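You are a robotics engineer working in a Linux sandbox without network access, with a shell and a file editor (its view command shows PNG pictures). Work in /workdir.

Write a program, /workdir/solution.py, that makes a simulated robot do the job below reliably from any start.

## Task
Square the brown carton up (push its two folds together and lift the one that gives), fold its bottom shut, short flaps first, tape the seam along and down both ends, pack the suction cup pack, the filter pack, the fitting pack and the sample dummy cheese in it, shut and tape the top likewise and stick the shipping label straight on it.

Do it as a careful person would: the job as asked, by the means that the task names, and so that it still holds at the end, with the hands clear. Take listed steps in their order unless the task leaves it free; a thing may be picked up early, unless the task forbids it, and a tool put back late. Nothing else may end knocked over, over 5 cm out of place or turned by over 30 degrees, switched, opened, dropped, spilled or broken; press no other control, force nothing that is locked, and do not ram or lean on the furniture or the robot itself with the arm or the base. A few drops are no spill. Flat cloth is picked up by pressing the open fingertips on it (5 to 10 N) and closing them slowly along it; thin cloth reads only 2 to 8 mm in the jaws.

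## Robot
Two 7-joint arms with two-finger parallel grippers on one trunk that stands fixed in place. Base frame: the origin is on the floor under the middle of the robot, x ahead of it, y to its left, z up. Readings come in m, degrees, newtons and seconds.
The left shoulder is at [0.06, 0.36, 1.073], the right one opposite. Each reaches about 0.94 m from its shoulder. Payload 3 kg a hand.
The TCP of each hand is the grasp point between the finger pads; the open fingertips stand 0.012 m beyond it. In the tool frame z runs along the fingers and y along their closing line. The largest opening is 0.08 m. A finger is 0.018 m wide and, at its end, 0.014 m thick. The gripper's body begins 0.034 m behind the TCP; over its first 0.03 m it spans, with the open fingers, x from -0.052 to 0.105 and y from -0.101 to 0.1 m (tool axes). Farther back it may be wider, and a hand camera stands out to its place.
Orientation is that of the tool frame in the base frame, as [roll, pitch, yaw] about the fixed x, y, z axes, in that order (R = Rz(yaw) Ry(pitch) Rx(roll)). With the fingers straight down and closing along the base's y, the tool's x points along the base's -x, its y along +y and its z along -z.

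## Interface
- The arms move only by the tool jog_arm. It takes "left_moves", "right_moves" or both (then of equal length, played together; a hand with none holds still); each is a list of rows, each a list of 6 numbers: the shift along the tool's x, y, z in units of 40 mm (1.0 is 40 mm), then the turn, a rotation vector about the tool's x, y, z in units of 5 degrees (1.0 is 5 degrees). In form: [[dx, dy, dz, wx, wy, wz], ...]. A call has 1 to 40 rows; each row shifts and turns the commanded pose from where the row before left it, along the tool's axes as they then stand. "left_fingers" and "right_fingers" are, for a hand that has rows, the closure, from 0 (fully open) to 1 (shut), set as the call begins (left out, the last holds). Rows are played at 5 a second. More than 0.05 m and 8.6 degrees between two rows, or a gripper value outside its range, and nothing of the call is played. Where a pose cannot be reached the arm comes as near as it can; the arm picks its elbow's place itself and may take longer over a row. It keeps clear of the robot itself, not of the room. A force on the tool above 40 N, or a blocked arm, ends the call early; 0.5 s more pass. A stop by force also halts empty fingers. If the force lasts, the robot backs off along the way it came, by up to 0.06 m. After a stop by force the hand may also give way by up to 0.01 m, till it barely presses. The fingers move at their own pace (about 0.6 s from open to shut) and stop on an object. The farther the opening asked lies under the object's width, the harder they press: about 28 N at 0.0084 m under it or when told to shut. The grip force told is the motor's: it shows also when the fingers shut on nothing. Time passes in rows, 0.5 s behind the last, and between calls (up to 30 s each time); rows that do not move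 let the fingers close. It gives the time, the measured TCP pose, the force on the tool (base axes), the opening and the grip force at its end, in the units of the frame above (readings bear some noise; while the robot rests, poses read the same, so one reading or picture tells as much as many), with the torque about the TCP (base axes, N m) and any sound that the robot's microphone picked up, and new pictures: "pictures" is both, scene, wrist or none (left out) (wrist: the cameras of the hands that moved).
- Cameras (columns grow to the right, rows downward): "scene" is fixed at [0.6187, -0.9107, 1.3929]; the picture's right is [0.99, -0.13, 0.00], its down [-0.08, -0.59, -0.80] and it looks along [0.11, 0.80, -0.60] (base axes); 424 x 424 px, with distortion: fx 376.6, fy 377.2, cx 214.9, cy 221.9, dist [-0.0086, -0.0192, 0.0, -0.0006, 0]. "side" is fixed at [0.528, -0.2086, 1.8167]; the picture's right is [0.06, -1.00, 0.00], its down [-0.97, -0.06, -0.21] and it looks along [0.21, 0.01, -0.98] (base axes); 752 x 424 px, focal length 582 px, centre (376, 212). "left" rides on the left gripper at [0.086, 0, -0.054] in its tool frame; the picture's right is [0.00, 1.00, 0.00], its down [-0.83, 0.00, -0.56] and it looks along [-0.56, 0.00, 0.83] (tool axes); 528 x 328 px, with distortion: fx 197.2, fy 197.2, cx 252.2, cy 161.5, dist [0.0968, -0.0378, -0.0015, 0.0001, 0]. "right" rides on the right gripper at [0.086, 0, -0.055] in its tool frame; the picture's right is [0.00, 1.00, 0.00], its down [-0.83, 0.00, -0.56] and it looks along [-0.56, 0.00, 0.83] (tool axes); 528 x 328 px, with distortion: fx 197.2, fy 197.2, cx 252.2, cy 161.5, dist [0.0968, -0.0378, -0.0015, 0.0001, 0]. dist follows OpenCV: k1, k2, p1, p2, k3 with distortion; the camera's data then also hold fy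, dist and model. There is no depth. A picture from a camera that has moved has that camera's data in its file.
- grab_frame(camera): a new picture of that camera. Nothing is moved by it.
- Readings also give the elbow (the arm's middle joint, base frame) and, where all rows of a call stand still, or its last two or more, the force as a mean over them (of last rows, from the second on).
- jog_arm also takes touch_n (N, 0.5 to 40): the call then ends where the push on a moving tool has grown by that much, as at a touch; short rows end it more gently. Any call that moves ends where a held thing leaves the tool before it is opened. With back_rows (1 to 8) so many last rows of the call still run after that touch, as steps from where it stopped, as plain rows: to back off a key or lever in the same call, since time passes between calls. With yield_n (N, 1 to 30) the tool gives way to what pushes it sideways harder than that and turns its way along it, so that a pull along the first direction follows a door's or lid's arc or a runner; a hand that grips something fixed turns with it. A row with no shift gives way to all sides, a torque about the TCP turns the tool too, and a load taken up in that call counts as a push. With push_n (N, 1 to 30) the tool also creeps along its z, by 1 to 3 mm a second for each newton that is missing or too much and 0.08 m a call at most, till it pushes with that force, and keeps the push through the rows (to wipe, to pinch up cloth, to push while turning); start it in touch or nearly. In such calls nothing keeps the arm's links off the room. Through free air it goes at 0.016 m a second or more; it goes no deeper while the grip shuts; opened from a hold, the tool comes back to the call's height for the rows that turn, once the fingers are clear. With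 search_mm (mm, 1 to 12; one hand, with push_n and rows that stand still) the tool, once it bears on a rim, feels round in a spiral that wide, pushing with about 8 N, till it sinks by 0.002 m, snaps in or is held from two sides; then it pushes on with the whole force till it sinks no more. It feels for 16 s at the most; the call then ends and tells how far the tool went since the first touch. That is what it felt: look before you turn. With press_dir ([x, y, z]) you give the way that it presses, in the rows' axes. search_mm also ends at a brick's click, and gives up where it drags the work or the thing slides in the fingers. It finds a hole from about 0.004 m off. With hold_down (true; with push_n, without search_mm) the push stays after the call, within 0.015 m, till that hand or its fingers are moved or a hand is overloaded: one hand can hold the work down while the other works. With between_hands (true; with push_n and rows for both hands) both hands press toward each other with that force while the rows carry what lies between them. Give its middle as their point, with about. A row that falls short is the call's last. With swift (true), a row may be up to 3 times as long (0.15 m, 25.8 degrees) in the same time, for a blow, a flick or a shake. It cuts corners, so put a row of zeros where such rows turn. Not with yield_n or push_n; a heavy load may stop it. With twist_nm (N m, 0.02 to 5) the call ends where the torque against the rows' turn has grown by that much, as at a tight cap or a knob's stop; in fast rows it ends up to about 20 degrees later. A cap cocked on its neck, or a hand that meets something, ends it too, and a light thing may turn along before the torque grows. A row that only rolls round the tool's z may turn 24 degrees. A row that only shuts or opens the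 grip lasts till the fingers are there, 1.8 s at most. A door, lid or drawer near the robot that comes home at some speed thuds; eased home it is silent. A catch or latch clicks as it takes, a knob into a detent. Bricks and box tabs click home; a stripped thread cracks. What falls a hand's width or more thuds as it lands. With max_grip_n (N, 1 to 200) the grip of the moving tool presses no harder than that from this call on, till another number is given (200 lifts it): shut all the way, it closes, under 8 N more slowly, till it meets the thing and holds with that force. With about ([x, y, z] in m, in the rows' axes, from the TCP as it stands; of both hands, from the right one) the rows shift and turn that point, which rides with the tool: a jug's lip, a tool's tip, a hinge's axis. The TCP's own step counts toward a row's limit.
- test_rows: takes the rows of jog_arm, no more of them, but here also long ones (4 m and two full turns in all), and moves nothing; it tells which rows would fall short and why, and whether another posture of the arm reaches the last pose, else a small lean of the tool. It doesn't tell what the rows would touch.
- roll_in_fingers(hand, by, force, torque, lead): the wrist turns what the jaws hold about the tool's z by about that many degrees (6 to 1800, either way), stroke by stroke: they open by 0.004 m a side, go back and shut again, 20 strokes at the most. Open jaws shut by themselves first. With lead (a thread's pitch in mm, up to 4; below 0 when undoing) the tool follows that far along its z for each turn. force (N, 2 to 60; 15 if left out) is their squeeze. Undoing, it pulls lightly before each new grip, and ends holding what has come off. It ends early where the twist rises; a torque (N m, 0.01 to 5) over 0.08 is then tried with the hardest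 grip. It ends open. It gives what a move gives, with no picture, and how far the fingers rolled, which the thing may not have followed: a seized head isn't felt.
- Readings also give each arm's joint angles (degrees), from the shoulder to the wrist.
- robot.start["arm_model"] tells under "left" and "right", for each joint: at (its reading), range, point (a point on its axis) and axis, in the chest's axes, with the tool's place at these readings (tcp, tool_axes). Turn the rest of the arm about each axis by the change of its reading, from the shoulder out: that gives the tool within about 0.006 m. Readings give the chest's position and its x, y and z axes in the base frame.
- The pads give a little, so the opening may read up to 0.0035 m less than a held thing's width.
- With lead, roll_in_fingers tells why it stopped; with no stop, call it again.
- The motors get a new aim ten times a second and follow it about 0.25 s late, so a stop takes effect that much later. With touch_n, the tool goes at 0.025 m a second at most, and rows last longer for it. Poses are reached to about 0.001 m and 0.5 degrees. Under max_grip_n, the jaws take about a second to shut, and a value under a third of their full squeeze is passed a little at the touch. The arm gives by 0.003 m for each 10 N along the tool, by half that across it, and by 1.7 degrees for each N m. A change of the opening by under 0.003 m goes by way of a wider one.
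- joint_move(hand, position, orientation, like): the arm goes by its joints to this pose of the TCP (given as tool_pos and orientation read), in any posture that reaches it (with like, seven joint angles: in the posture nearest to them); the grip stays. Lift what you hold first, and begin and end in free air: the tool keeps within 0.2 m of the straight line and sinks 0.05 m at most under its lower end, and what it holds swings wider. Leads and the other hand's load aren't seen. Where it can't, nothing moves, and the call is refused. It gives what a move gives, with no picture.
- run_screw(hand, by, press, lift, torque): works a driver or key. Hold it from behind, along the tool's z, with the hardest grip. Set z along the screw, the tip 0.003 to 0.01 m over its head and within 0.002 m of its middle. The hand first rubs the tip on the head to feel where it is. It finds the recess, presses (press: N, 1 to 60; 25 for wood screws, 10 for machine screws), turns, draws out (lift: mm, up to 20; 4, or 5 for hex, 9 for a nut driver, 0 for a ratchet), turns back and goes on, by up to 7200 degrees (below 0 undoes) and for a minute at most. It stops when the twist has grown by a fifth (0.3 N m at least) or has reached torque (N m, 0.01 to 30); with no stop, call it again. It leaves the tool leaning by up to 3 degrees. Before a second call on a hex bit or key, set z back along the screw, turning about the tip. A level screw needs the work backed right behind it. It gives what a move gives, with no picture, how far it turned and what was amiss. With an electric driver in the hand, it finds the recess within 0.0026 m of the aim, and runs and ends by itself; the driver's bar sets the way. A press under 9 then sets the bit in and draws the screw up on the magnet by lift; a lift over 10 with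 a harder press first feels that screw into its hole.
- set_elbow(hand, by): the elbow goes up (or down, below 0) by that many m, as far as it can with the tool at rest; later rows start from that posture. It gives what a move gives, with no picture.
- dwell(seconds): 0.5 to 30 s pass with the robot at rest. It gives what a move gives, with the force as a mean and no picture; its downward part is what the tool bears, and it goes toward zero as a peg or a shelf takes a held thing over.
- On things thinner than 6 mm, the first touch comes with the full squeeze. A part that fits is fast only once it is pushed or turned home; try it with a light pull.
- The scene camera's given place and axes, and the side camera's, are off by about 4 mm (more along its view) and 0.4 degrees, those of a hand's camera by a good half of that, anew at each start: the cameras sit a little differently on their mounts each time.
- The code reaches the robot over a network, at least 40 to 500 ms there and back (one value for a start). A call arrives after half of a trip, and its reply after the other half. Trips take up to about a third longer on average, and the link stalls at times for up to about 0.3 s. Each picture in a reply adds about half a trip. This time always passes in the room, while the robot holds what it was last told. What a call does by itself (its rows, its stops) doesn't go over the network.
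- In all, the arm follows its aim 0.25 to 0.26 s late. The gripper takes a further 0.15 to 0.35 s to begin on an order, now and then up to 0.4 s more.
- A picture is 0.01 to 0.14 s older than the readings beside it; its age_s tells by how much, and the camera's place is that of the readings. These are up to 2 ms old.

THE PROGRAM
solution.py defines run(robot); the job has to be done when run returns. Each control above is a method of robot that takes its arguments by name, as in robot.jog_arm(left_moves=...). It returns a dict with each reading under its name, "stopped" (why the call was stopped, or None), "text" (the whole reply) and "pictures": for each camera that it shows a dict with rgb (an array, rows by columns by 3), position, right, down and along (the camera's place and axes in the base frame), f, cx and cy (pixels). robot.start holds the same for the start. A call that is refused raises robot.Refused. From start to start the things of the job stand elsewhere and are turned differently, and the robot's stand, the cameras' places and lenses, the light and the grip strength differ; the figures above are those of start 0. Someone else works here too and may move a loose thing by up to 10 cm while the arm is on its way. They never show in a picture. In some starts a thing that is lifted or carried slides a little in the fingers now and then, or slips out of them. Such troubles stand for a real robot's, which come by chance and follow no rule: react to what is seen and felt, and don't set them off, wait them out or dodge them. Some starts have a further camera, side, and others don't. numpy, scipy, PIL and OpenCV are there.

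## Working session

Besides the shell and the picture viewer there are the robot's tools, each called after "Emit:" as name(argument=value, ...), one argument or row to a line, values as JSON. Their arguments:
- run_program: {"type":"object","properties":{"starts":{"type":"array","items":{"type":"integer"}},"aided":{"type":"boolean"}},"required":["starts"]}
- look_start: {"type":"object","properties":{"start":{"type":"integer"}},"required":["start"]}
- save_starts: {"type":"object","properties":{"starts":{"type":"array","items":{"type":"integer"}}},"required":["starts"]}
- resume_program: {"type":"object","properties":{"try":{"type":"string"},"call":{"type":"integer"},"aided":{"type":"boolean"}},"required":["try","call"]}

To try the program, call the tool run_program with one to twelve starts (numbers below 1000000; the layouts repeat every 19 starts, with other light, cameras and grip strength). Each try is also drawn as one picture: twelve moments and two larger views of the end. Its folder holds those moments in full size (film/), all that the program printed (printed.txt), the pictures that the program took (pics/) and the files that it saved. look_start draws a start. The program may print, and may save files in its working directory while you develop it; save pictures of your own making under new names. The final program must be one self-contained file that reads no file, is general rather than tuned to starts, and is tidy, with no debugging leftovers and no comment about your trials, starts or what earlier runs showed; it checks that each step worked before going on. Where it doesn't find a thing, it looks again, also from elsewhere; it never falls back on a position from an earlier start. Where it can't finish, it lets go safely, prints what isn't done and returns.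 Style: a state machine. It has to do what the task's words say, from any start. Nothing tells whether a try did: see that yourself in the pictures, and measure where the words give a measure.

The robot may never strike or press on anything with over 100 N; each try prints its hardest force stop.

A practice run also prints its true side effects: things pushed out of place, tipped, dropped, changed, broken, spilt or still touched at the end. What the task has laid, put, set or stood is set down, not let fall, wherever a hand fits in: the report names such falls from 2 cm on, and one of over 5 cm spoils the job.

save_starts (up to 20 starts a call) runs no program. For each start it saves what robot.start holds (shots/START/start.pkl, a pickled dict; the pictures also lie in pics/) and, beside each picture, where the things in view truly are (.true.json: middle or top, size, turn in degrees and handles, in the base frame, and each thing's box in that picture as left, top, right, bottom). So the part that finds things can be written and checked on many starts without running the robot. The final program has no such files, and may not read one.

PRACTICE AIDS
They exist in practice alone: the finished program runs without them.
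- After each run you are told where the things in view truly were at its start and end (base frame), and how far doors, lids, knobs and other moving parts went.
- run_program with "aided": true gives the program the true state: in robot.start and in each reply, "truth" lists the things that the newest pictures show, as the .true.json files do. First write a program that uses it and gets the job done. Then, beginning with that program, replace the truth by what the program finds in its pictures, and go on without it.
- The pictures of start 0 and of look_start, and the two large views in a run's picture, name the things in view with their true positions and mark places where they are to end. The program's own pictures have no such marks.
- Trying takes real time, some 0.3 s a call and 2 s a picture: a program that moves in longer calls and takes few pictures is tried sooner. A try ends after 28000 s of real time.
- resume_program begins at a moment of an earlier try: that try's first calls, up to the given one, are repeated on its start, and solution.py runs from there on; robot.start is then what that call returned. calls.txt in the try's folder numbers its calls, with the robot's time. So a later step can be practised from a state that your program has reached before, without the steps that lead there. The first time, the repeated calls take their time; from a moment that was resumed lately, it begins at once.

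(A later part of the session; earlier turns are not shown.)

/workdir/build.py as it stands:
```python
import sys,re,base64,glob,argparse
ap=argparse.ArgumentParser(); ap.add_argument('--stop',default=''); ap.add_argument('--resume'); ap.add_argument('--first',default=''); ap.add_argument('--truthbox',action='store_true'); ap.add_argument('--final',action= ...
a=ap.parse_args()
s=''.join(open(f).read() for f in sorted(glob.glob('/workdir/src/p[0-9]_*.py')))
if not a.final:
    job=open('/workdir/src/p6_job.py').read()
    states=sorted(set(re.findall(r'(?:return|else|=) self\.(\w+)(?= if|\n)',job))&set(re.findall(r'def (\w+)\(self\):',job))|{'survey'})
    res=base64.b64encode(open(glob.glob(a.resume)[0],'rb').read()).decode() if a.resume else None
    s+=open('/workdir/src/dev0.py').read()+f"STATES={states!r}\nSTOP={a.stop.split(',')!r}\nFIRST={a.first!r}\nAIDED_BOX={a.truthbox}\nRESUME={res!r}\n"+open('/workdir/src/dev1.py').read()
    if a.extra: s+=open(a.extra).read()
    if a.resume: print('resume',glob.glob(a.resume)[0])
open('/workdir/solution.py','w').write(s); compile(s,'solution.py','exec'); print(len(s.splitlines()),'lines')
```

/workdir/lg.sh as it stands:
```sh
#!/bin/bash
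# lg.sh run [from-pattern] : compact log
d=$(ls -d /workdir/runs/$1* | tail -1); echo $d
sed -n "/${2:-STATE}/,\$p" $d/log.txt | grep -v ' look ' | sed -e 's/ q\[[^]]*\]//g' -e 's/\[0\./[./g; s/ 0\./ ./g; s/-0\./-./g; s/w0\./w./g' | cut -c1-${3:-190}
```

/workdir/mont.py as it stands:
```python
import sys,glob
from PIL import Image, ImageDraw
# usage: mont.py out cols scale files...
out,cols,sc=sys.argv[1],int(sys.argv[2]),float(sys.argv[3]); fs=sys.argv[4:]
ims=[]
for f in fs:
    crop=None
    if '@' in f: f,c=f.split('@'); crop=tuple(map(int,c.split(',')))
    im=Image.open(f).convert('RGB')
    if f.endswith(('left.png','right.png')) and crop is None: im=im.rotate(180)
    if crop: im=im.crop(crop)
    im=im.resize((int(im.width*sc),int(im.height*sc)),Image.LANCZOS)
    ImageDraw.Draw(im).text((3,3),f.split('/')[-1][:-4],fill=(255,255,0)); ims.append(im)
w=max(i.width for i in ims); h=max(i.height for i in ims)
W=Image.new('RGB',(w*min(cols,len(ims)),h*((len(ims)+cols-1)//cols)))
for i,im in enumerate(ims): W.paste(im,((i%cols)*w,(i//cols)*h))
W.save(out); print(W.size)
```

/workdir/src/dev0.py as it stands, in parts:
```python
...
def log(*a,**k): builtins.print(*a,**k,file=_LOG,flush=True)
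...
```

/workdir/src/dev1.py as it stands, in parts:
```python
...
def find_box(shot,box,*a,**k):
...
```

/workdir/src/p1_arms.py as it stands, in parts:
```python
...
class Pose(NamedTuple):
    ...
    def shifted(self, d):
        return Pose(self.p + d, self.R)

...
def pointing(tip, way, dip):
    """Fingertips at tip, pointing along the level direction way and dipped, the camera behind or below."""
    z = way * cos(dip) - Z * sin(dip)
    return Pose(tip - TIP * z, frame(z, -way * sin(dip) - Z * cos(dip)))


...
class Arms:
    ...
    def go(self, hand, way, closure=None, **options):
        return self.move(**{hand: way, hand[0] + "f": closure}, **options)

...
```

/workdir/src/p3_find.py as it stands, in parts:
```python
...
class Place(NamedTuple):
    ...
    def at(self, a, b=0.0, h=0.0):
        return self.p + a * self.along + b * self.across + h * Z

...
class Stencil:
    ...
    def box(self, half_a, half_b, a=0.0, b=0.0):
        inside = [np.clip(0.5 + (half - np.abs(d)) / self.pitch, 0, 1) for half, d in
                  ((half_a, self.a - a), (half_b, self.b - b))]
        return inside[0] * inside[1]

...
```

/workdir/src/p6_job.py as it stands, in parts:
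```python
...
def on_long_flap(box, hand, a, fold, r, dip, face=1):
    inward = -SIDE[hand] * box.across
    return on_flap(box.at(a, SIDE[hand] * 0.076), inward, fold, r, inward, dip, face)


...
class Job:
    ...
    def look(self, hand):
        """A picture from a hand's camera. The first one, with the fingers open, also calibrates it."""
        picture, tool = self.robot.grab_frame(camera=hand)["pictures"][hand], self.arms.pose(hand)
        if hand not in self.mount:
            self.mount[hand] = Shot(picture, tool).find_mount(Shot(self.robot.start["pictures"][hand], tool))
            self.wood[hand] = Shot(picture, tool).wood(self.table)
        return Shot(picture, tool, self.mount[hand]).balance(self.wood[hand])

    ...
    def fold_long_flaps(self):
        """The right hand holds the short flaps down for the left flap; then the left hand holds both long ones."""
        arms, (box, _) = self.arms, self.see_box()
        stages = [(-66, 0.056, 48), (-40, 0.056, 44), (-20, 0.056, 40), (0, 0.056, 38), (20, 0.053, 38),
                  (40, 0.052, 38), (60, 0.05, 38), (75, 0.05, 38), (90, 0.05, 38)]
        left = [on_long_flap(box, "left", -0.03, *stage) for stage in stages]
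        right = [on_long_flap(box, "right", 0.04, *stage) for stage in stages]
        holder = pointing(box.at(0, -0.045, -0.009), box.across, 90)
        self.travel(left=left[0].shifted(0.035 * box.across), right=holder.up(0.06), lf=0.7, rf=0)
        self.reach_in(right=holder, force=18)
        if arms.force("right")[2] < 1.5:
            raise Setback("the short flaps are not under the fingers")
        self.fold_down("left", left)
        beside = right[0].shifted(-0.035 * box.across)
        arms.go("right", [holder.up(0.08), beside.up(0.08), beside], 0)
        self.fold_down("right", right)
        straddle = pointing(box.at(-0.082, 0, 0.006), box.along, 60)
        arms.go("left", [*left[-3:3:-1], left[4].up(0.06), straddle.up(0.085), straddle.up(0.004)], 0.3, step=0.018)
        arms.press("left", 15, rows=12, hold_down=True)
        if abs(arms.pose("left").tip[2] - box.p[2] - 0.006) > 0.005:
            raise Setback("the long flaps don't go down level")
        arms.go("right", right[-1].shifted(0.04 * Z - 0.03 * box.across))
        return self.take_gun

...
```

Emit:
resume_program(
  try="037_start2",
  call=19,
  aided=true,
)

```text
start 2: the program ran to its end; ended at 235 s after 57 calls; force stops 0; side effects: sp carton back bottom is still touched; sp carton front bottom is still touched; picture: runs/040_start2/film.png
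truly, at the start (base frame, m): brown carton middle [0.665, -0.135, 0.742], turned -91.0 degrees; suction cup pack middle [0.629, 0.198, 0.758], turned 148.0 degrees; brown carton inside top [0.623, -0.134, 0.818], turned -91.0 degrees; filter pack middle [0.646, 0.057, 0.76], turned 95.0 degrees; fitting pack middle [0.74, 0.186, 0.754], turned 160.0 degrees; sample dummy cheese middle [0.776, 0.021, 0.758], turned -95.0 degrees; shipping label middle [0.87, 0.115, 0.815], turned -90.0 degrees; brown carton back bottom flap middle [0.576, -0.283, 0.751], turned to 0.0 degrees (shut 90.0, open 0.0); brown carton right bottom flap middle [0.579, -0.313, 0.744], turned to -0.0 degrees (shut 90.0, open 0.0); brown carton front bottom flap middle [0.579, -0.133, 0.742], turned to 0.0 degrees (shut 90.0, open 0.0); brown carton left bottom flap middle [0.584, -0.103, 0.748], turned to 0.0 degrees (shut 90.0, open 0.0); brown carton back wall middle [0.662, -0.285, 0.751], turned to 178.0 degrees (shut 90.0, open 0.0); brown carton right wall middle [0.662, -0.315, 0.744], turned to 2.0 degrees (shut 90.0, open 0.0); brown carton left wall middle [0.666, -0.105, 0.748], turned to 2.0 degrees (shut 90.0, open 0.0); brown carton back top flap middle [0.749, -0.287, 0.751], turned to 0.0 degrees (shut 90.0, open 0.0); brown carton right top flap middle [0.744, -0.317, 0.744], turned to -0.0 degrees (shut 90.0, open 0.0)
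truly, at the end (base frame, m): brown carton middle [0.695, -0.275, 0.864], turned 3.0 degrees; suction cup pack middle [0.629, 0.198, 0.758], turned 148.0 degrees; brown carton inside top [0.692, -0.198, 0.906], turned 3.0 degrees; filter pack middle [0.646, 0.057, 0.76], turned 95.0 degrees; fitting pack middle [0.74, 0.186, 0.754], turned 160.0 degrees; sample dummy cheese middle [0.776, 0.021, 0.758], turned -95.0 degrees; shipping label middle [0.87, 0.115, 0.815], turned -90.0 degrees; brown carton left bottom flap middle [0.627, -0.203, 0.908], turned to 90.0 degrees (shut 90.0, open 0.0); brown carton left wall middle [0.588, -0.203, 0.864], turned to 87.4 degrees (shut 90.0, open 0.0); brown carton front bottom flap middle [0.694, -0.237, 0.912], turned to 90.3 degrees (shut 90.0, open 0.0); brown carton back bottom flap middle [0.697, -0.159, 0.912], turned to 90.3 degrees (shut 90.0, open 0.0); brown carton back wall middle [0.695, -0.121, 0.864], turned to 92.6 degrees (shut 90.0, open 0.0); brown carton right wall middle [0.802, -0.193, 0.864], turned to 87.4 degrees (shut 90.0, open 0.0); brown carton left top flap middle [0.588, -0.203, 0.781], turned to 0.0 degrees (shut 90.0, open 0.0); brown carton front top flap middle [0.695, -0.275, 0.778], turned to -0.2 degrees (shut 90.0, open 0.0); brown carton back top flap middle [0.695, -0.122, 0.778], turned to 2.0 degrees (shut 90.0, open 0.0)
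truly, parts that move: brown carton back bottom flap turns from 90 (shut) to 0 (open) degrees: 0 at the start, -109.7 to 90.3 on the way, 90.3 at the end; brown carton right bottom flap turns from 90 (shut) to 0 (open) degrees: -0 at the start, -0.8 to 109 on the way, 90 at the end; brown carton front bottom flap turns from 90 (shut) to 0 (open) degrees: 0 at the start, -107.4 to 90.3 on the way, 90.3 at the end; brown carton left bottom flap turns from 90 (shut) to 0 (open) degrees: 0 at the start, -5.2 to 113 on the way, 90 at the end; brown carton back wall turns from 90 (shut) to 0 (open) degrees: 178 at the start, 45 to 178 on the way, 92.6 at the end; brown carton right wall turns from 90 (shut) to 0 (open) degrees: 2 at the start, 2 to 135 on the way, 87.4 at the end; brown carton left wall turns from 90 (shut) to 0 (open) degrees: 2 at the start, 2 to 135 on the way, 87.4 at the end; brown carton back top flap turns from 90 (shut) to 0 (open) degrees: 0 at the start, -0.1 to 2.7 on the way, 2 at the end
Not done: shut and tape its bottom; pack the suction cup pack; pack the filter pack; pack the fitting pack; pack the sample dummy cheese; shut and tape its top; stick the label on; put the tape gun back
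```

```bash
cd /workdir; ./lg.sh 040 "STATE square_up" 150 | sed -e 's/truth \[[^]]*\]//' ; grep -o ">>.*out of reach.*" runs/040*/log.txt | cut -c1-300
```

```text
/workdir/runs/040_start2
STATE square_up call 19 t=40
# 20 travel:929 t=46 L[.658 -.032 .780] F[1 -0 0] w.0479 R[.656 -.429 .783] F[0 -0 0] w.0477
# 21 reach_in:944 t=48 L[.655 -.033 .754] F[0 1 -0] w.0479 R[.656 -.430 .756] F[-0 -1 0] w.0477
# 22 square_up:1127 t=52 R[.656 -.409 .757] F[1 -10 -0] w.0477
# 23 square_up:1148 t=56 L[.656 -.039 .790] F[-0 5 -1] w.0482 R[.657 -.379 .855] F[-0 -5 2] w.0484
# 24 square_up:1148 t=65 L[.654 -.106 .776] F[1 1 -1] w.0481 R[.657 -.393 .894] F[1 -1 1] w.0481
# 25 square_up:1152 t=67 L[.657 -.095 .776] F[-1 0 0] w.0481 R[.655 -.423 .893] F[-0 -0 0] w.0481
STATE stand_up call 25 t=67
# 26 travel:929 t=73 L[.496 -.222 .879] F[-0 0 0] w.0561 R[.663 -.599 1.081] F[-0 -1 -0] w.0481
# 27 reach_in:944 t=76 L[.550 -.223 .876] F[0 -0 0] w.0561
# 28 stand_up:1166 t=78 L[.550 -.223 .876] F[-0 1 0] w.0030
# 29 stand_up:1175 t=87 L[.644 -.154 .987] F[0 -0 -1] w.0030
# 30 stand_up:1175 t=89 L[.661 -.141 .985] F[-1 0 -1] w.0030
# 31 stand_up:1177 t=92 L[.661 -.141 .970] F[0 -1 -1] w.0030 STOP touch
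# 32 stand_up:1178 t=94 L[.661 -.141 .970] F[-0 0 -0] w.0404
# 33 stand_up:1180 t=95 L[.642 -.143 1.017] F[-0 -0 0] w.0404
STATE true_up call 33 t=95
# 34 travel:929 t=98 L[.662 .160 1.085] F[-0 0 0] w.0404
# 35 travel:929 t=102 R[.698 -.211 1.095] F[-0 -1 -1] w.0802
    truebox [ .713  -.2095  .9118] yaw .0 skew -27.1 | [.679, -.278, .864] yaw .0 tilt 90 bb=0 bw=117 fb=0 ft=0 lb=0 lt=0 lw=63 rb=0 rw=63
# 37 travel:929 t=109 L[.667 -.142 1.014] F[-0 -0 -2] w.0364 R[.757 -.278 1.018] F[-0 0 -1] w.0363
# 38 reach_in:944 t=112 L[.667 -.141 .974] F[-1 -1 1] w.0364 R[.758 -.277 .974] F[-1 -1 -0] w.0363
# 39 true_up:1211 t=114 L[.668 -.141 .972] F[0 0 -0] w.0032 R[.758 -.278 .974] F[0 -1 0] w.0031
# 40 true_up:1215 t=119 L[.509 -.155 .978] F[6 -2 -1] w.0032 R[.773 -.264 .977] F[-5 1 -1] w.0031
# 41 wait:259 t=132 L[.509 -.155 .978] F[6 -2 -1] w.0032 R[.773 -.264 .977] F[-6 2 0] w.0031
     .0 89 bb=-2 bw=45 fb=0 lb=-5 lt=0 lw=135 rb=-1 rt=0 rw=135
# 43 true_up:1217 t=136 L[.611 -.134 .973] F[1 0 -1] w.0032 R[.774 -.286 .974] F[-1 0 3] w.0031
# 44 true_up:1218 t=137 L[.612 -.133 .971] F[0 -0 -1] w.0282 R[.774 -.286 .972] F[0 -1 -1] w.0281
# 45 true_up:1220 t=139 L[.612 -.133 1.022] F[-0 1 0] w.0282 R[.776 -.287 1.023] F[0 0 -1] w.0281
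STATE true_up call 45 t=139
# 46 travel:929 t=142 L[.664 .159 1.082] F[-1 -0 0] w.0282
# 47 travel:929 t=148 R[.699 -.209 1.095] F[-0 -0 0] w.0796
    truebox [ .6925 -.208   .9118] yaw .0 skew 1.6 | [.695, -.285, .864] yaw .0 tilt 90 bb=0 bt=0 bw=88 fb=0 ft=2 lb=-2 lw=92 rb=-1 rw=92
STATE spread_flaps call 48 t=148
# 49 travel:929 t=154 L[.676 -.153 1.010] F[1 0 -0] w.0482 R[.676 -.263 1.009] F[0 -1 0] w.0474
# 50 reach_in:944 t=156 L[.678 -.153 .975] F[-0 0 0] w.0482 R[.677 -.262 .975] F[-0 1 1] w.0474
# 51 spread_flaps:1240 t=160 L[.677 -.076 .911] F[-2 -1 7] w.0482 R[.678 -.342 .909] F[-0 1 5] w.0474
# 52 spread_flaps:1243 t=162 L[.678 -.076 .986] F[-0 -1 -1] w.0482 R[.677 -.340 .986] F[0 -1 -2] w.0474
STATE fold_short_flaps call 52 t=162
# 53 travel:929 t=166 L[.662 .160 1.081] F[-0 -0 -1] w.0482
# 54 travel:929 t=170 R[.695 -.208 1.094] F[0 -0 1] w.0794
    truebox [ .692  -.2045  .9118] yaw .0 skew .1 | [.692, -.281, .864] yaw .0 tilt 90 bb=-56 bt=1 bw=90 fb=-55 ft=0 lb=-2 lw=90 rb=-1 rw=90
# 56 fold_short_flaps:1255 t=176 L[.532 -.203 .957] F[-1 -1 -1] w.0562 R[.819 -.206 1.049] F[0 0 0] w.0556
# 57 fold_short_flaps:1256 t=177 R[.818 -.204 1.002] F[-1 -0 -1] w.0556
# 58 reach_in:944 t=179 L[.558 -.206 .961] F[0 0 0] w.0562 R[.818 -.205 .964] F[-0 -0 1] w.0556
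# 59 fold_short_flaps:1259 t=184 L[.614 -.203 .912] F[2 -0 5] w.0566 R[.762 -.204 .912] F[-5 -0 4] w.0556
# 60 wait:259 t=187 L[.614 -.203 .912] F[2 0 4] w.0565 R[.762 -.204 .912] F[-4 -0 4] w.0556
     1.0 90 bb=-56 bw=91 fb=-54 lb=113 lt=0 lw=89 rb=109 rt=0 rw=89
# 62 fold_short_flaps:1263 t=190 L[.558 -.204 .959] F[-0 -0 -1] w.0565 R[.819 -.205 .995] F[0 0 0] w.0556
# 63 fold_short_flaps:1264 t=193 L[.535 .017 .959] F[-0 0 0] w.0565
STATE fold_long_flaps call 63 t=193
# 64 travel:929 t=197 L[.661 .159 1.082] F[0 1 -0] w.0565
# 65 travel:929 t=199 R[.695 -.202 1.093] F[-1 -0 -1] w.0792
    truebox [ .694  -.2045  .9118] yaw 1.0 skew -.8 | [.694, -.281, .864] yaw 1.0 tilt 90 bb=-56 bt=1 bw=91 fb=-54 ft=0 lb=64 lw=89 rb=62 rt=0
# 67 travel:929 t=205 L[.661 -.031 .931] F[0 -0 0] w.0243 R[.696 -.251 .977] F[0 0 1] w.0792
# 68 reach_in:944 t=208 R[.693 -.249 .915] F[1 2 4] w.0793
# 69 fold_down:1292 t=211 L[.662 -.134 .972] F[0 3 2] w.0243
# 70 fold_down:1293 t=215 L[.663 -.169 .932] F[-1 2 4] w.0241
# 71 fold_long_flaps:1281 t=218 R[.736 -.377 .932] F[1 -1 -1] w.0792
# 72 fold_down:1292 t=221 R[.734 -.278 .971] F[0 -2 -1] w.0239
# 73 fold_down:1293 t=224 R[.735 -.238 .932] F[-0 -3 6] w.0240
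# 74 fold_long_flaps:1284 t=231 L[.605 -.206 .935] F[-0 -1 3] w.0559
# 75 fold_long_flaps:1285 t=234 L[.605 -.206 .928] F[-2 0 15] w.0558
# 76 fold_long_flaps:1288 t=235 R[.736 -.268 .968] F[-0 0 0] w.0240
STATE take_gun call 76 t=235
PRINT Not done: shut and tape its bottom; pack the suction cup pack; pack the filter pack; pack the fitting pack; pack the sample dummy cheese; shut a
END t=235 calls 76
```

```bash
cd /workdir; python3 - <<'E'
f='src/p6_job.py'; s=open(f).read()
def rep(a,b):
    global s
    assert s.count(a)==1,(s.count(a),a); s=s.replace(a,b)
rep('on_long_flap(box, "left", -0.03, *stage)','on_long_flap(box, "left", 0.02, *stage)')
rep('''        arms.go("right", right[-1].shifted(0.04 * Z - 0.03 * box.across))
''','''        view = pointing(box.at(0.04, 0, 0.14), box.across, 105)
        arms.go("right", [right[-1].shifted(0.05 * Z - 0.03 * box.across), view], 0)
        self.box, self.shear = find_box(self.look("right"), box, 0.0)
''')
open(f,'w').write(s)
E
python3 build.py --truthbox --stop pack_top --resume 'runs/040_start2/state_063*'
```

```text
resume runs/040_start2/state_063_fold_long_flaps.pkl
1681 lines
```

Emit:
resume_program(
  try="040_start2",
  call=63,
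  aided=true,
)

```text
start 2: the program ran to its end; ended at 294 s after 38 calls; force stops 0; side effects: sp carton back bottom is still touched; sp gun is still touched; picture: runs/041_start2/film.png
truly, at the start (base frame, m): brown carton middle [0.665, -0.135, 0.742], turned -91.0 degrees; suction cup pack middle [0.629, 0.198, 0.758], turned 148.0 degrees; brown carton inside top [0.623, -0.134, 0.818], turned -91.0 degrees; filter pack middle [0.646, 0.057, 0.76], turned 95.0 degrees; fitting pack middle [0.74, 0.186, 0.754], turned 160.0 degrees; sample dummy cheese middle [0.776, 0.021, 0.758], turned -95.0 degrees; shipping label middle [0.87, 0.115, 0.815], turned -90.0 degrees; brown carton back bottom flap middle [0.576, -0.283, 0.751], turned to 0.0 degrees (shut 90.0, open 0.0); brown carton right bottom flap middle [0.579, -0.313, 0.744], turned to -0.0 degrees (shut 90.0, open 0.0); brown carton front bottom flap middle [0.579, -0.133, 0.742], turned to 0.0 degrees (shut 90.0, open 0.0); brown carton left bottom flap middle [0.584, -0.103, 0.748], turned to 0.0 degrees (shut 90.0, open 0.0); brown carton back wall middle [0.662, -0.285, 0.751], turned to 178.0 degrees (shut 90.0, open 0.0); brown carton right wall middle [0.662, -0.315, 0.744], turned to 2.0 degrees (shut 90.0, open 0.0); brown carton left wall middle [0.666, -0.105, 0.748], turned to 2.0 degrees (shut 90.0, open 0.0); brown carton back top flap middle [0.749, -0.287, 0.751], turned to 0.0 degrees (shut 90.0, open 0.0); brown carton right top flap middle [0.744, -0.317, 0.744], turned to -0.0 degrees (shut 90.0, open 0.0)
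truly, at the end (base frame, m): brown carton middle [0.692, -0.287, 0.864], turned 1.0 degrees; suction cup pack middle [0.629, 0.198, 0.758], turned 148.0 degrees; brown carton inside top [0.691, -0.21, 0.906], turned 1.0 degrees; filter pack middle [0.646, 0.057, 0.76], turned 95.0 degrees; fitting pack middle [0.74, 0.186, 0.754], turned 160.0 degrees; sample dummy cheese middle [0.776, 0.021, 0.758], turned -95.0 degrees; shipping label middle [0.87, 0.115, 0.815], turned -90.0 degrees; brown carton left bottom flap middle [0.624, -0.212, 0.908], turned to 89.8 degrees (shut 90.0, open 0.0); blue tape gun middle [0.707, -0.219, 1.075], turned -22.0 degrees; brown carton left wall middle [0.586, -0.211, 0.864], turned to 88.2 degrees (shut 90.0, open 0.0); brown carton front bottom flap middle [0.691, -0.249, 0.912], turned to 90.1 degrees (shut 90.0, open 0.0); brown carton back bottom flap middle [0.695, -0.168, 0.928], turned to 65.6 degrees (shut 90.0, open 0.0); brown carton back wall middle [0.694, -0.133, 0.864], turned to 91.8 degrees (shut 90.0, open 0.0); brown carton right bottom flap middle [0.762, -0.208, 0.908], turned to 89.8 degrees (shut 90.0, open 0.0); brown carton left top flap middle [0.586, -0.211, 0.782], turned to 0.0 degrees (shut 90.0, open 0.0); brown carton front top flap middle [0.692, -0.286, 0.778], turned to 1.2 degrees (shut 90.0, open 0.0)
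truly, parts that move: brown carton back bottom flap turns from 90 (shut) to 0 (open) degrees: 0 at the start, -107.7 to 90.3 on the way, 65.6 at the end; brown carton right bottom flap turns from 90 (shut) to 0 (open) degrees: -0 at the start, -0.7 to 109.6 on the way, 89.8 at the end; brown carton front bottom flap turns from 90 (shut) to 0 (open) degrees: 0 at the start, -110.5 to 90.3 on the way, 90.1 at the end; brown carton left bottom flap turns from 90 (shut) to 0 (open) degrees: 0 at the start, -5.3 to 113.1 on the way, 89.8 at the end; brown carton back wall turns from 90 (shut) to 0 (open) degrees: 178 at the start, 45 to 178 on the way, 91.8 at the end; brown carton right wall turns from 90 (shut) to 0 (open) degrees: 2 at the start, 2 to 135 on the way, 88.3 at the end; brown carton left wall turns from 90 (shut) to 0 (open) degrees: 2 at the start, 2 to 135 on the way, 88.2 at the end; brown carton back top flap turns from 90 (shut) to 0 (open) degrees: 0 at the start, -1 to 2.2 on the way, 2 at the end
tape_seam: a pose was out of reach
Not done: shut and tape its bottom; pack the suction cup pack; pack the filter pack; pack the fitting pack; pack the sample dummy cheese; shut and tape its top; stick the label on; put the tape gun back
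```

```bash
cd /workdir; cat > l.sh <<'E'
#!/bin/bash
./lg.sh $1 "${2:-STATE}" ${3:-150} | sed -e 's/truth \[[^]]*\]//' | grep -v '^PRINT Not done'; grep -o ">>.*out of reach.*" $(ls -d runs/$1* | tail -1)/log.txt | cut -c1-300
E
chmod +x l.sh; ./l.sh 041
```

```text
/workdir/runs/041_start2
STATE fold_long_flaps call 63 t=191
# 64 travel:929 t=195 L[.661 .159 1.082] F[-0 1 -0] w.0562
# 65 travel:929 t=197 R[.695 -.203 1.092] F[0 -1 -0] w.0800
    truebox [ .694  -.21    .9118] yaw 1.0 skew -.9 | [.694, -.287, .864] yaw 1.0 tilt 90 bb=-54 bt=0 bw=91 fb=-56 ft=1 lb=64 lw=89 rb=62 rw=89
# 67 travel:929 t=203 L[.712 -.037 .932] F[0 0 -0] w.0242 R[.696 -.256 .975] F[0 -0 -1] w.0800
# 68 reach_in:944 t=206 R[.693 -.255 .917] F[-1 0 4] w.0799
# 69 fold_down:1294 t=209 L[.712 -.137 .972] F[-0 1 -0] w.0244
# 70 fold_down:1295 t=213 L[.714 -.174 .932] F[-0 3 4] w.0241
# 71 fold_long_flaps:1281 t=216 R[.737 -.382 .933] F[0 -0 1] w.0800
# 72 fold_down:1294 t=219 R[.733 -.284 .971] F[-0 -2 -1] w.0244
# 73 fold_down:1295 t=222 R[.734 -.247 .931] F[0 -3 7] w.0244
# 74 fold_long_flaps:1284 t=229 L[.605 -.211 .934] F[-0 -1 2] w.0561
# 75 fold_long_flaps:1285 t=232 L[.605 -.212 .928] F[-1 0 14] w.0559
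# 76 fold_long_flaps:1289 t=235 R[.733 -.207 1.064] F[0 0 1] w.0801
    truebox [ .693  -.209   .9118] yaw 1.0 skew -1.7 | [.692, -.286, .864] yaw 1.0 tilt 90 bb=90 bt=2 bw=92 fb=90 ft=0 lb=90 lt=0 lw=88 rb=90
STATE take_gun call 77 t=235
# 78 travel:929 t=240 R[.689 -.612 .901] F[0 -1 -0] w.0801
    find gun None ([[.655, -.62, .769]], 10.0)
# 80 travel:929 t=244 R[.684 -.600 1.081] F[0 0 1] w.0801
    find gun (array([ .6564, -.6172,  .7398]), np.float64(9.7), .79) ([[.655, -.62, .769]], 10.0)
# 82 travel_down:1061 t=249 R[.690 -.611 .801] F[0 -0 1] w.0563
# 83 reach_in:944 t=251 R[.691 -.612 .769] F[0 1 -0] w.0563
# 84 take_gun:1316 t=253 R[.690 -.612 .769] F[-3 1 5] w.0221
# 85 take_gun:1318 t=256 R[.690 -.612 .897] F[1 0 -5] w.0221
STATE tape_seam call 85 t=256
# 86 tape_seam:1343 t=265 R[.775 -.207 1.187] F[1 0 -4] w.0221
# 87 tape_seam:1343 t=267 R[.820 -.206 1.146] F[0 0 -4] w.0221
# 89 tape_seam:1345 t=270 R[.820 -.207 1.066] F[0 0 -4] w.0221
# 90 touch:1333 t=272 R[.800 -.207 1.067] F[1 -0 -4] w.0221 STOP touch
# 91 tape_seam:1349 t=278 R[.766 -.207 1.131] F[0 0 -4] w.0221
# 92 touch:1333 t=280 R[.767 -.206 1.125] F[0 -1 -4] w.0221 STOP touch
# 93 tape_seam:1354 t=281 R[.773 -.209 1.124] F[-0 -0 -3] w.0221
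# 94 bearing:1338 t=282 R[.772 -.209 1.125] F[1 0 -3] w.0221
# 95 tape_seam:1354 t=284 R[.739 -.210 1.123] F[1 1 4] w.0221
# 96 bearing:1338 t=286 R[.739 -.210 1.123] F[-0 1 4] w.0221
# 97 tape_seam:1354 t=288 R[.704 -.210 1.122] F[0 -0 4] w.0221
# 98 bearing:1338 t=289 R[.703 -.210 1.122] F[0 0 5] w.0221
# 99 tape_seam:1354 t=291 R[.667 -.210 1.119] F[0 0 1] w.0221
# 100 bearing:1338 t=292 R[.668 -.210 1.119] F[-0 -1 0] w.0221
# 101 tape_seam:1359 t=294 L[.607 -.211 .951] F[-1 1 1] w.0566 >>left hand out of reach, approached as far as the arm can: row 2 (row 2: the arm would
PRINT tape_seam: a pose was out of reach
END t=294 calls 101
>>left hand out of reach, approached as far as the arm can: row 2 (row 2: the arm would meet the other arm; short by 0.009 m and 0.0 degrees)
```

```bash
cd /workdir; for r in 023 024; do echo == $r; sed -n '/^def run/,$p' runs/${r}_start2/solution.py | cut -c1-260; cut -c1-170 runs/${r}_start2/log.txt | head -44; done; grep -n "^def gun" -A8 e0.py; grep -n "^def hand" -A6 e0.py;  grep -n "^def aim" -A5 e0.py
```

```text
== 023
def run(robot):
    g=Rig(robot); B=Box([.692,-.168],0,.912); t=-B.s; K=40
    P=B.at(.109+.012,0,-.05)
    g.move(right=gun(P-.02*t,t,12,K)); g.grab('scene'); print(g.truth.get('blue tape gun'))
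    g.move(right=gun(P+.015*t,t,12,K),touch_n=3,step=.003); rb(g,'touch')
    p,R=g.meas('right'); e=p-gun(P,t,12,K)[0]; print(e); e[1:]=0
    def go(P,lam,tag): g.move(right=[gun(P+e,t,lam,K)]*4,step=.004); rb(g,tag)
    for k in (2,4,6): go(P+.001*k*t,12,'push')
    g.grab('scene'); print(g.truth.get('blue tape gun'))
    for k in (1,2,3,4,5): go(P+.006*t+.01*k*Z,12,'up')
    E=B.at(.109,0,.002)
    for b in (30,60,90): go(E+.012*(-t*np.cos(np.radians(b))+Z*np.sin(np.radians(b)))+.005*t*np.cos(np.radians(b))-.002*Z,12,'edge')
    for k in (1,2,4,7): go(E+.008*Z+.01*k*t,12,'top')
    fb(g,''); g.grab('side'); g.grab('left'); print(g.truth.get('blue tape gun')); print([k for k in g.truth if 'tape' in k])
{'name': 'blue tape gun', 'centre': [0.852, -0.166, 1.012], 'size': [0.307, 0.125, 0.058], 'yaw': 5.0, 'tilt': 91, 'foot_top_z': [0.849, 1.175], 'handles': [[0.816, -0.16
STOP stopped in row 10 (right hand): the force on the tool changed by as much as was asked; the
[touch] [0.8012, -0.1685, 1.0643] F[0.8, -0.3, -4.1] T[-0.02, -0.11, -0.01] w0.0219 Fl[-2.0, -0.9, 16.5]
[-0.0025 -0.0005 -0.0002]
   >> heard: rip
[push] [0.8, -0.1683, 1.0651] F[4.0, -0.6, -4.2] T[-0.14, -0.75, -0.07] w0.022 Fl[-1.9, 1.3, 16.7]
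[push] [0.7988, -0.1679, 1.0652] F[4.6, -0.4, -4.2] T[-0.16, -0.82, -0.11] w0.022 Fl[-2.3, 0.3, 15.7]
[push] [0.7966, -0.1684, 1.0653] F[6.2, 0.3, -4.1] T[-0.06, -0.82, -0.03] w0.0225 Fl[-2.7, 1.2, 16.6]
{'name': 'blue tape gun', 'centre': [0.827, -0.167, 1.014], 'size': [0.307, 0.125, 0.058], 'yaw': 3.0, 'tilt': 91, 'foot_top_z': [0.849, 1.178], 'handles': [[0.788, -0.16
   >> heard: rip
[up] [0.7963, -0.1683, 1.0755] F[6.1, -0.6, -4.8] T[-0.02, -0.81, -0.11] w0.0225 Fl[-2.9, 0.0, 16.1]
[up] [0.7964, -0.1687, 1.0848] F[4.3, -0.5, -3.6] T[-0.07, -0.74, -0.08] w0.0225 Fl[-2.4, 0.9, 16.4]
[up] [0.7972, -0.1682, 1.0947] F[3.9, 0.1, -4.0] T[-0.06, -0.68, -0.07] w0.0225 Fl[-2.0, -0.1, 17.4]
   >> heard: rip
[up] [0.7966, -0.1677, 1.1053] F[4.1, -0.1, -4.1] T[-0.09, -0.71, -0.08] w0.0222 Fl[-3.3, 0.3, 17.9]
[up] [0.7964, -0.1675, 1.1164] F[2.9, -0.1, -1.6] T[-0.02, -0.39, -0.03] w0.0221 Fl[-1.9, 1.0, 16.2]
[edge] [0.7961, -0.1676, 1.1213] F[1.3, 0.4, -2.3] T[0.0, -0.2, -0.01] w0.022 Fl[-2.1, 0.1, 16.4]
[edge] [0.793, -0.1671, 1.1263] F[0.6, 0.6, -2.1] T[0.0, -0.01, -0.02] w0.0219 Fl[-1.3, 0.0, 15.8]
[edge] [0.7891, -0.1672, 1.1271] F[-0.1, -0.4, -2.1] T[0.0, 0.13, 0.02] w0.0219 Fl[-1.5, -0.1, 18.3]
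   >> heard: rip
[top] [0.7795, -0.1681, 1.1272] F[0.2, 1.2, 2.2] T[0.01, 0.0, 0.0] w0.0219 Fl[-0.6, -0.6, 16.1]
   >> heard: rip
[top] [0.7701, -0.1682, 1.127] F[0.1, -0.1, 4.4] T[-0.09, -0.09, 0.03] w0.0219 Fl[-0.4, 0.1, 16.7]
   >> heard: rip
[top] [0.7504, -0.168, 1.1273] F[0.1, 0.2, 3.5] T[-0.06, -0.11, 0.01] w0.0219 Fl[-0.7, -0.3, 16.0]
   >> heard: rip
[top] [0.7192, -0.1687, 1.1271] F[-0.7, 0.8, 0.3] T[-0.09, 0.07, -0.03] w0.0219 Fl[-2.1, 0.0, 17.1]
 [-2.1  0.  17.1] [-0.7  0.8  0.3]    truth [0.695, -0.091, 0.864] 180.0 90 bb=90 bt=0 bw=92 fb=90 lb=90 rb=90 rt=0 rw=88
{'name': 'blue tape gun', 'centre': [0.747, -0.167, 1.074], 'size': [0.307, 0.125, 0.058], 'yaw': 4.0, 'tilt': 91, 'foot_top_z': [0.911, 1.237], 'handles': [[0.712, -0.16
['blue tape gun']
== 024
def run(robot):
    g=Rig(robot); B=Box([.692,-.168],0,.912); t=-B.s; K=40; e=np.array([-.0025,0,0])
    def go(P,lam,tag,n=2): g.move(right=[gun(P+e,t,lam,K)]*n,step=.006,ang=3); rb(g,tag)
    p=g.meas('left'); g.move(left=up(p,.04)); fb(g,'lifted')
    H=aim(B.at(0.0,.058,.002),-B.n,55)
    g.move(left=[off(up(p,.06),.12*Y-.03*X),off(up(H,.05),.05*Y),up(H,.01)]); 
    g.move(left=[up(H,.01)]*8,push_n=14,press_dir=[float(x) for x in H[1].T@-Z],hold_down=True); brief(g,'held'); fb(g,'')
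    for a in (0,-.04,-.08,-.1): go(B.at(a,0,.011),12+(.04-a)/.14*33,'top')
    g.grab('scene')
    E=B.at(-.109,0,.002)
    for b in (0,30,60,90): go(E+.010*(t*np.sin(np.radians(b))+Z*np.cos(np.radians(b))),48,'edge')
    for k in (1,2,4,6.5): go(E+.009*t-.01*k*Z,48,'down')
    g.grab('scene'); g.grab('left'); print(g.truth.get('blue tape gun'))
    P=E+.009*t-.065*Z
    for l in (42,36,30,24,18):
        f=np.radians(90-l); d=max(0,-.013*np.cos(f)+.024*np.sin(f)-.012)
        go(P+d*t,l,'cut%d'%l)
    g.grab('scene')
    for k in (1,2,4): go(P+(d+.01*k)*t,l,'away')
    fb(g,''); g.grab('side'); g.grab('left'); print(g.truth.get('blue tape gun')); print([k for k in g.truth if 'tape' in k])
lifted [-0.1  0.6 -0.3] [0.4 0.6 0.3]    truth [0.695, -0.091, 0.864] 180.0 90 bb=90 bt=0 bw=92 fb=90 lb=90 rb=90 rt=0 rw=88
[held] t=348.2 l:[0.6929, -0.101, 0.9286] F[-1.7, 1.5, 13.5] w0.0561 r:[0.7199, -0.169, 1.1273] F[0.3, -0.1, -1.4] w0.0219
 [-1.7  1.5 13.5] [ 0.3 -0.1 -1.4]    truth [0.696, -0.098, 0.864] 179.0 90 bb=90 bw=92 fb=90 ft=-3 lb=90 lw=88 rb=90 rw=88
   >> heard: rip, rip
[top] [0.6476, -0.1678, 1.1224] F[0.7, 0.0, 1.6] T[-0.04, -0.19, -0.02] w0.0219 Fl[-1.6, 0.7, 13.2]
   >> heard: rip, rip
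[top] [0.5752, -0.1678, 1.1116] F[-0.2, 0.0, 2.6] T[-0.1, -0.42, 0.02] w0.0219 Fl[-1.3, 1.9, 12.9]
   >> heard: rip
[top] [0.505, -0.1681, 1.0971] F[0.6, -0.5, 1.1] T[-0.05, -0.26, 0.0] w0.0219 Fl[-0.7, 2.2, 14.1]
   >> heard: rip
[top] [0.4716, -0.1679, 1.088] F[-0.1, 0.2, 0.9] T[-0.08, -0.25, -0.02] w0.0219 Fl[-1.8, 1.4, 14.2]
[edge] [0.4544, -0.1675, 1.0814] F[-0.2, 0.6, -4.3] T[-0.02, 0.3, -0.01] w0.0219 Fl[-1.0, 1.1, 12.9]
[edge] [0.4494, -0.1675, 1.0796] F[0.3, -0.5, -4.9] T[-0.02, 0.32, -0.01] w0.0219 Fl[-0.8, 1.7, 13.7]
[edge] [0.4459, -0.1673, 1.077] F[0.2, -0.6, -4.5] T[-0.04, 0.32, 0.02] w0.0219 Fl[-1.1, 1.2, 13.2]
[edge] [0.444, -0.1674, 1.0718] F[0.6, 0.1, -4.6] T[-0.02, 0.34, -0.03] w0.0219 Fl[0.1, 1.5, 13.0]
   >> heard: rip
[down] [0.4443, -0.1669, 1.0635] F[-3.9, 0.0, 1.7] T[-0.09, 0.15, -0.03] w0.0219 Fl[-1.3, 1.0, 14.1]
[down] [0.4415, -0.1674, 1.0595] F[-14.5, 2.6, 17.0] T[-0.22, -0.44, -0.03] w0.022 Fl[2.5, -0.8, 13.4]
   >> stops so far: 1, the hardest at 42 N
STOP stopped in row 5 (right hand): the force on the tool passed its limit at 42 N (the reading
[down] [0.441, -0.168, 1.044] F[0.0, -0.1, -2.4] T[0.03, 0.31, 0.01] w0.0222 Fl[0.5, 1.4, 3.5]
   >> stops so far: 1, the hardest at 42 N
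[down] [0.4448, -0.1684, 1.0086] F[0.6, 0.8, -4.2] T[-0.01, 0.32, -0.02] w0.0222 Fl[-1.1, -0.3, 2.9]
{'name': 'blue tape gun', 'centre': [0.498, -0.168, 0.983], 'size': [0.307, 0.125, 0.058], 'yaw': 0.0, 'tilt': 90, 'foot_top_z': [0.834, 1.133], 'handles': [[0.418, -0.16
   >> stops so far: 1, the hardest at 42 N
[cut42] [0.4628, -0.1693, 1.0196] F[0.1, 0.8, -3.5] T[0.0, 0.35, 0.0] w0.0222 Fl[-1.6, 0.0, 4.0]
   >> stops so far: 1, the hardest at 42 N
[cut36] [0.4802, -0.1692, 1.0306] F[-0.6, 0.5, -3.5] T[-0.01, 0.26, 0.0] w0.022 Fl[-0.9, 0.4, 2.6]
   >> stops so far: 1, the hardest at 42 N
[cut30] [0.4985, -0.1684, 1.0386] F[0.4, -0.3, -3.8] T[-0.01, 0.24, -0.02] w0.022 Fl[-1.6, -0.2, 3.2]
   >> stops so far: 1, the hardest at 42 N
[cut24] [0.5154, -0.1679, 1.0467] F[-3.5, 1.0, -1.6] T[0.01, 0.38, -0.02] w0.022 Fl[1.6, -0.7, 2.3]
   >> stops so far: 1, the hardest at 42 N
[cut18] [0.5325, -0.1684, 1.0521] F[-3.1, 0.6, -0.1] T[0.03, 0.44, 0.03] w0.022 Fl[1.3, -0.4, 2.7]
   >> stops so far: 1, the hardest at 42 N
[away] [0.5242, -0.1685, 1.0499] F[-0.4, 0.2, -3.8] T[-0.02, 0.18, -0.01] w0.022 Fl[1.5, 1.8, 3.3]
   >> stops so far: 1, the hardest at 42 N
[away] [0.5137, -0.1686, 1.0492] F[1.0, -0.4, -4.2] T[-0.03, 0.19, -0.01] w0.022 Fl[0.5, 0.3, 3.6]
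   >> stops so far: 1, the hardest at 42 N
[away] [0.4937, -0.1687, 1.0503] F[-0.3, 0.0, -4.0] T[0.01, 0.18, 0.01] w0.022 Fl[-0.1, 0.9, 3.2]
 [-0.1  0.9  3.2] [-0.3  0.  -4. ]    truth [0.706, -0.09, 0.864] -174.0 90 bb=90 bw=92 fb=90 ft=0 lb=90 lw=88 rb=90 rw=88
{'name': 'blue tape gun', 'centre': [0.528, -0.168, 1.002], 'size': [0.307, 0.125, 0.058], 'yaw': -1.0, 'tilt': 90, 'foot_top_z': [0.836, 1.167], 'handles': [[0.483, -0.1
['blue tape gun']
1:def gun(P,t,lam,tilt=33,ga=.035):
2-    l=np.radians(lam); a=-Z*np.cos(l)-t*np.sin(l); b=-t*np.cos(l)+Z*np.sin(l); c=np.cross(a,b)
3-    return hand(P-.235*a+.033*b,a,c,tilt,ga)
4-def hand(H,a,c,tilt=33,ga=.035):
5-    k=np.radians(tilt); return H+ga*a,zaxis(-c*np.cos(k)+a*np.sin(k),-a)
6-def rb(g,tag,h='right'):
7-    o=g.last; print(f"[{tag}] {o[h+'_tool_pos']} F{o[h+'_contact_force']} T{o[h+'_ft_torque']} w{o[h+'_grip_width']} Fl{o['left_contact_force']}")
8-def box(g):
9-    g.grab('scene'); T=g.truth
4:def hand(H,a,c,tilt=33,ga=.035):
5-    k=np.radians(tilt); return H+ga*a,zaxis(-c*np.cos(k)+a*np.sin(k),-a)
6-def rb(g,tag,h='right'):
7-    o=g.last; print(f"[{tag}] {o[h+'_tool_pos']} F{o[h+'_contact_force']} T{o[h+'_ft_torque']} w{o[h+'_grip_width']} Fl{o['left_contact_force']}")
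8-def box(g):
9-    g.grab('scene'); T=g.truth
10-    c=T['brown carton inside']; return np.array(c['top']),c['yaw']
14:def aim(tip,way,tilt,cam=-1):
15-    t=np.radians(tilt); z=way*np.cos(t)-Z*np.sin(t)
16-    return tip-.012*z,zaxis(z,cam*(way*np.sin(t)+Z*np.cos(t)))
17-def flap(B,side,a,beta,tilt,face=1,r=.058):
18-    b=np.radians(beta); w=-side*B.n; m=face*(-w*np.cos(b)+Z*np.sin(b))
19-    p,R=aim(B.at(a,side*.076,0)+r*(w*np.sin(b)+Z*np.cos(b)),w,tilt)
```

```bash
cd /workdir; ls runs/041_start2/pics | grep png; rm -f v/a.png; python3 mont.py v/a.png 3 1 $(ls runs/041_start2/pics/*_right.png | tail -4) $(ls runs/041_start2/pics/*_left.png | tail -1) runs/041_start2/film/11*
```

```text
091_right.png
105_right.png
107_right.png
109_right.png
118_left.png
(1920, 800)
```

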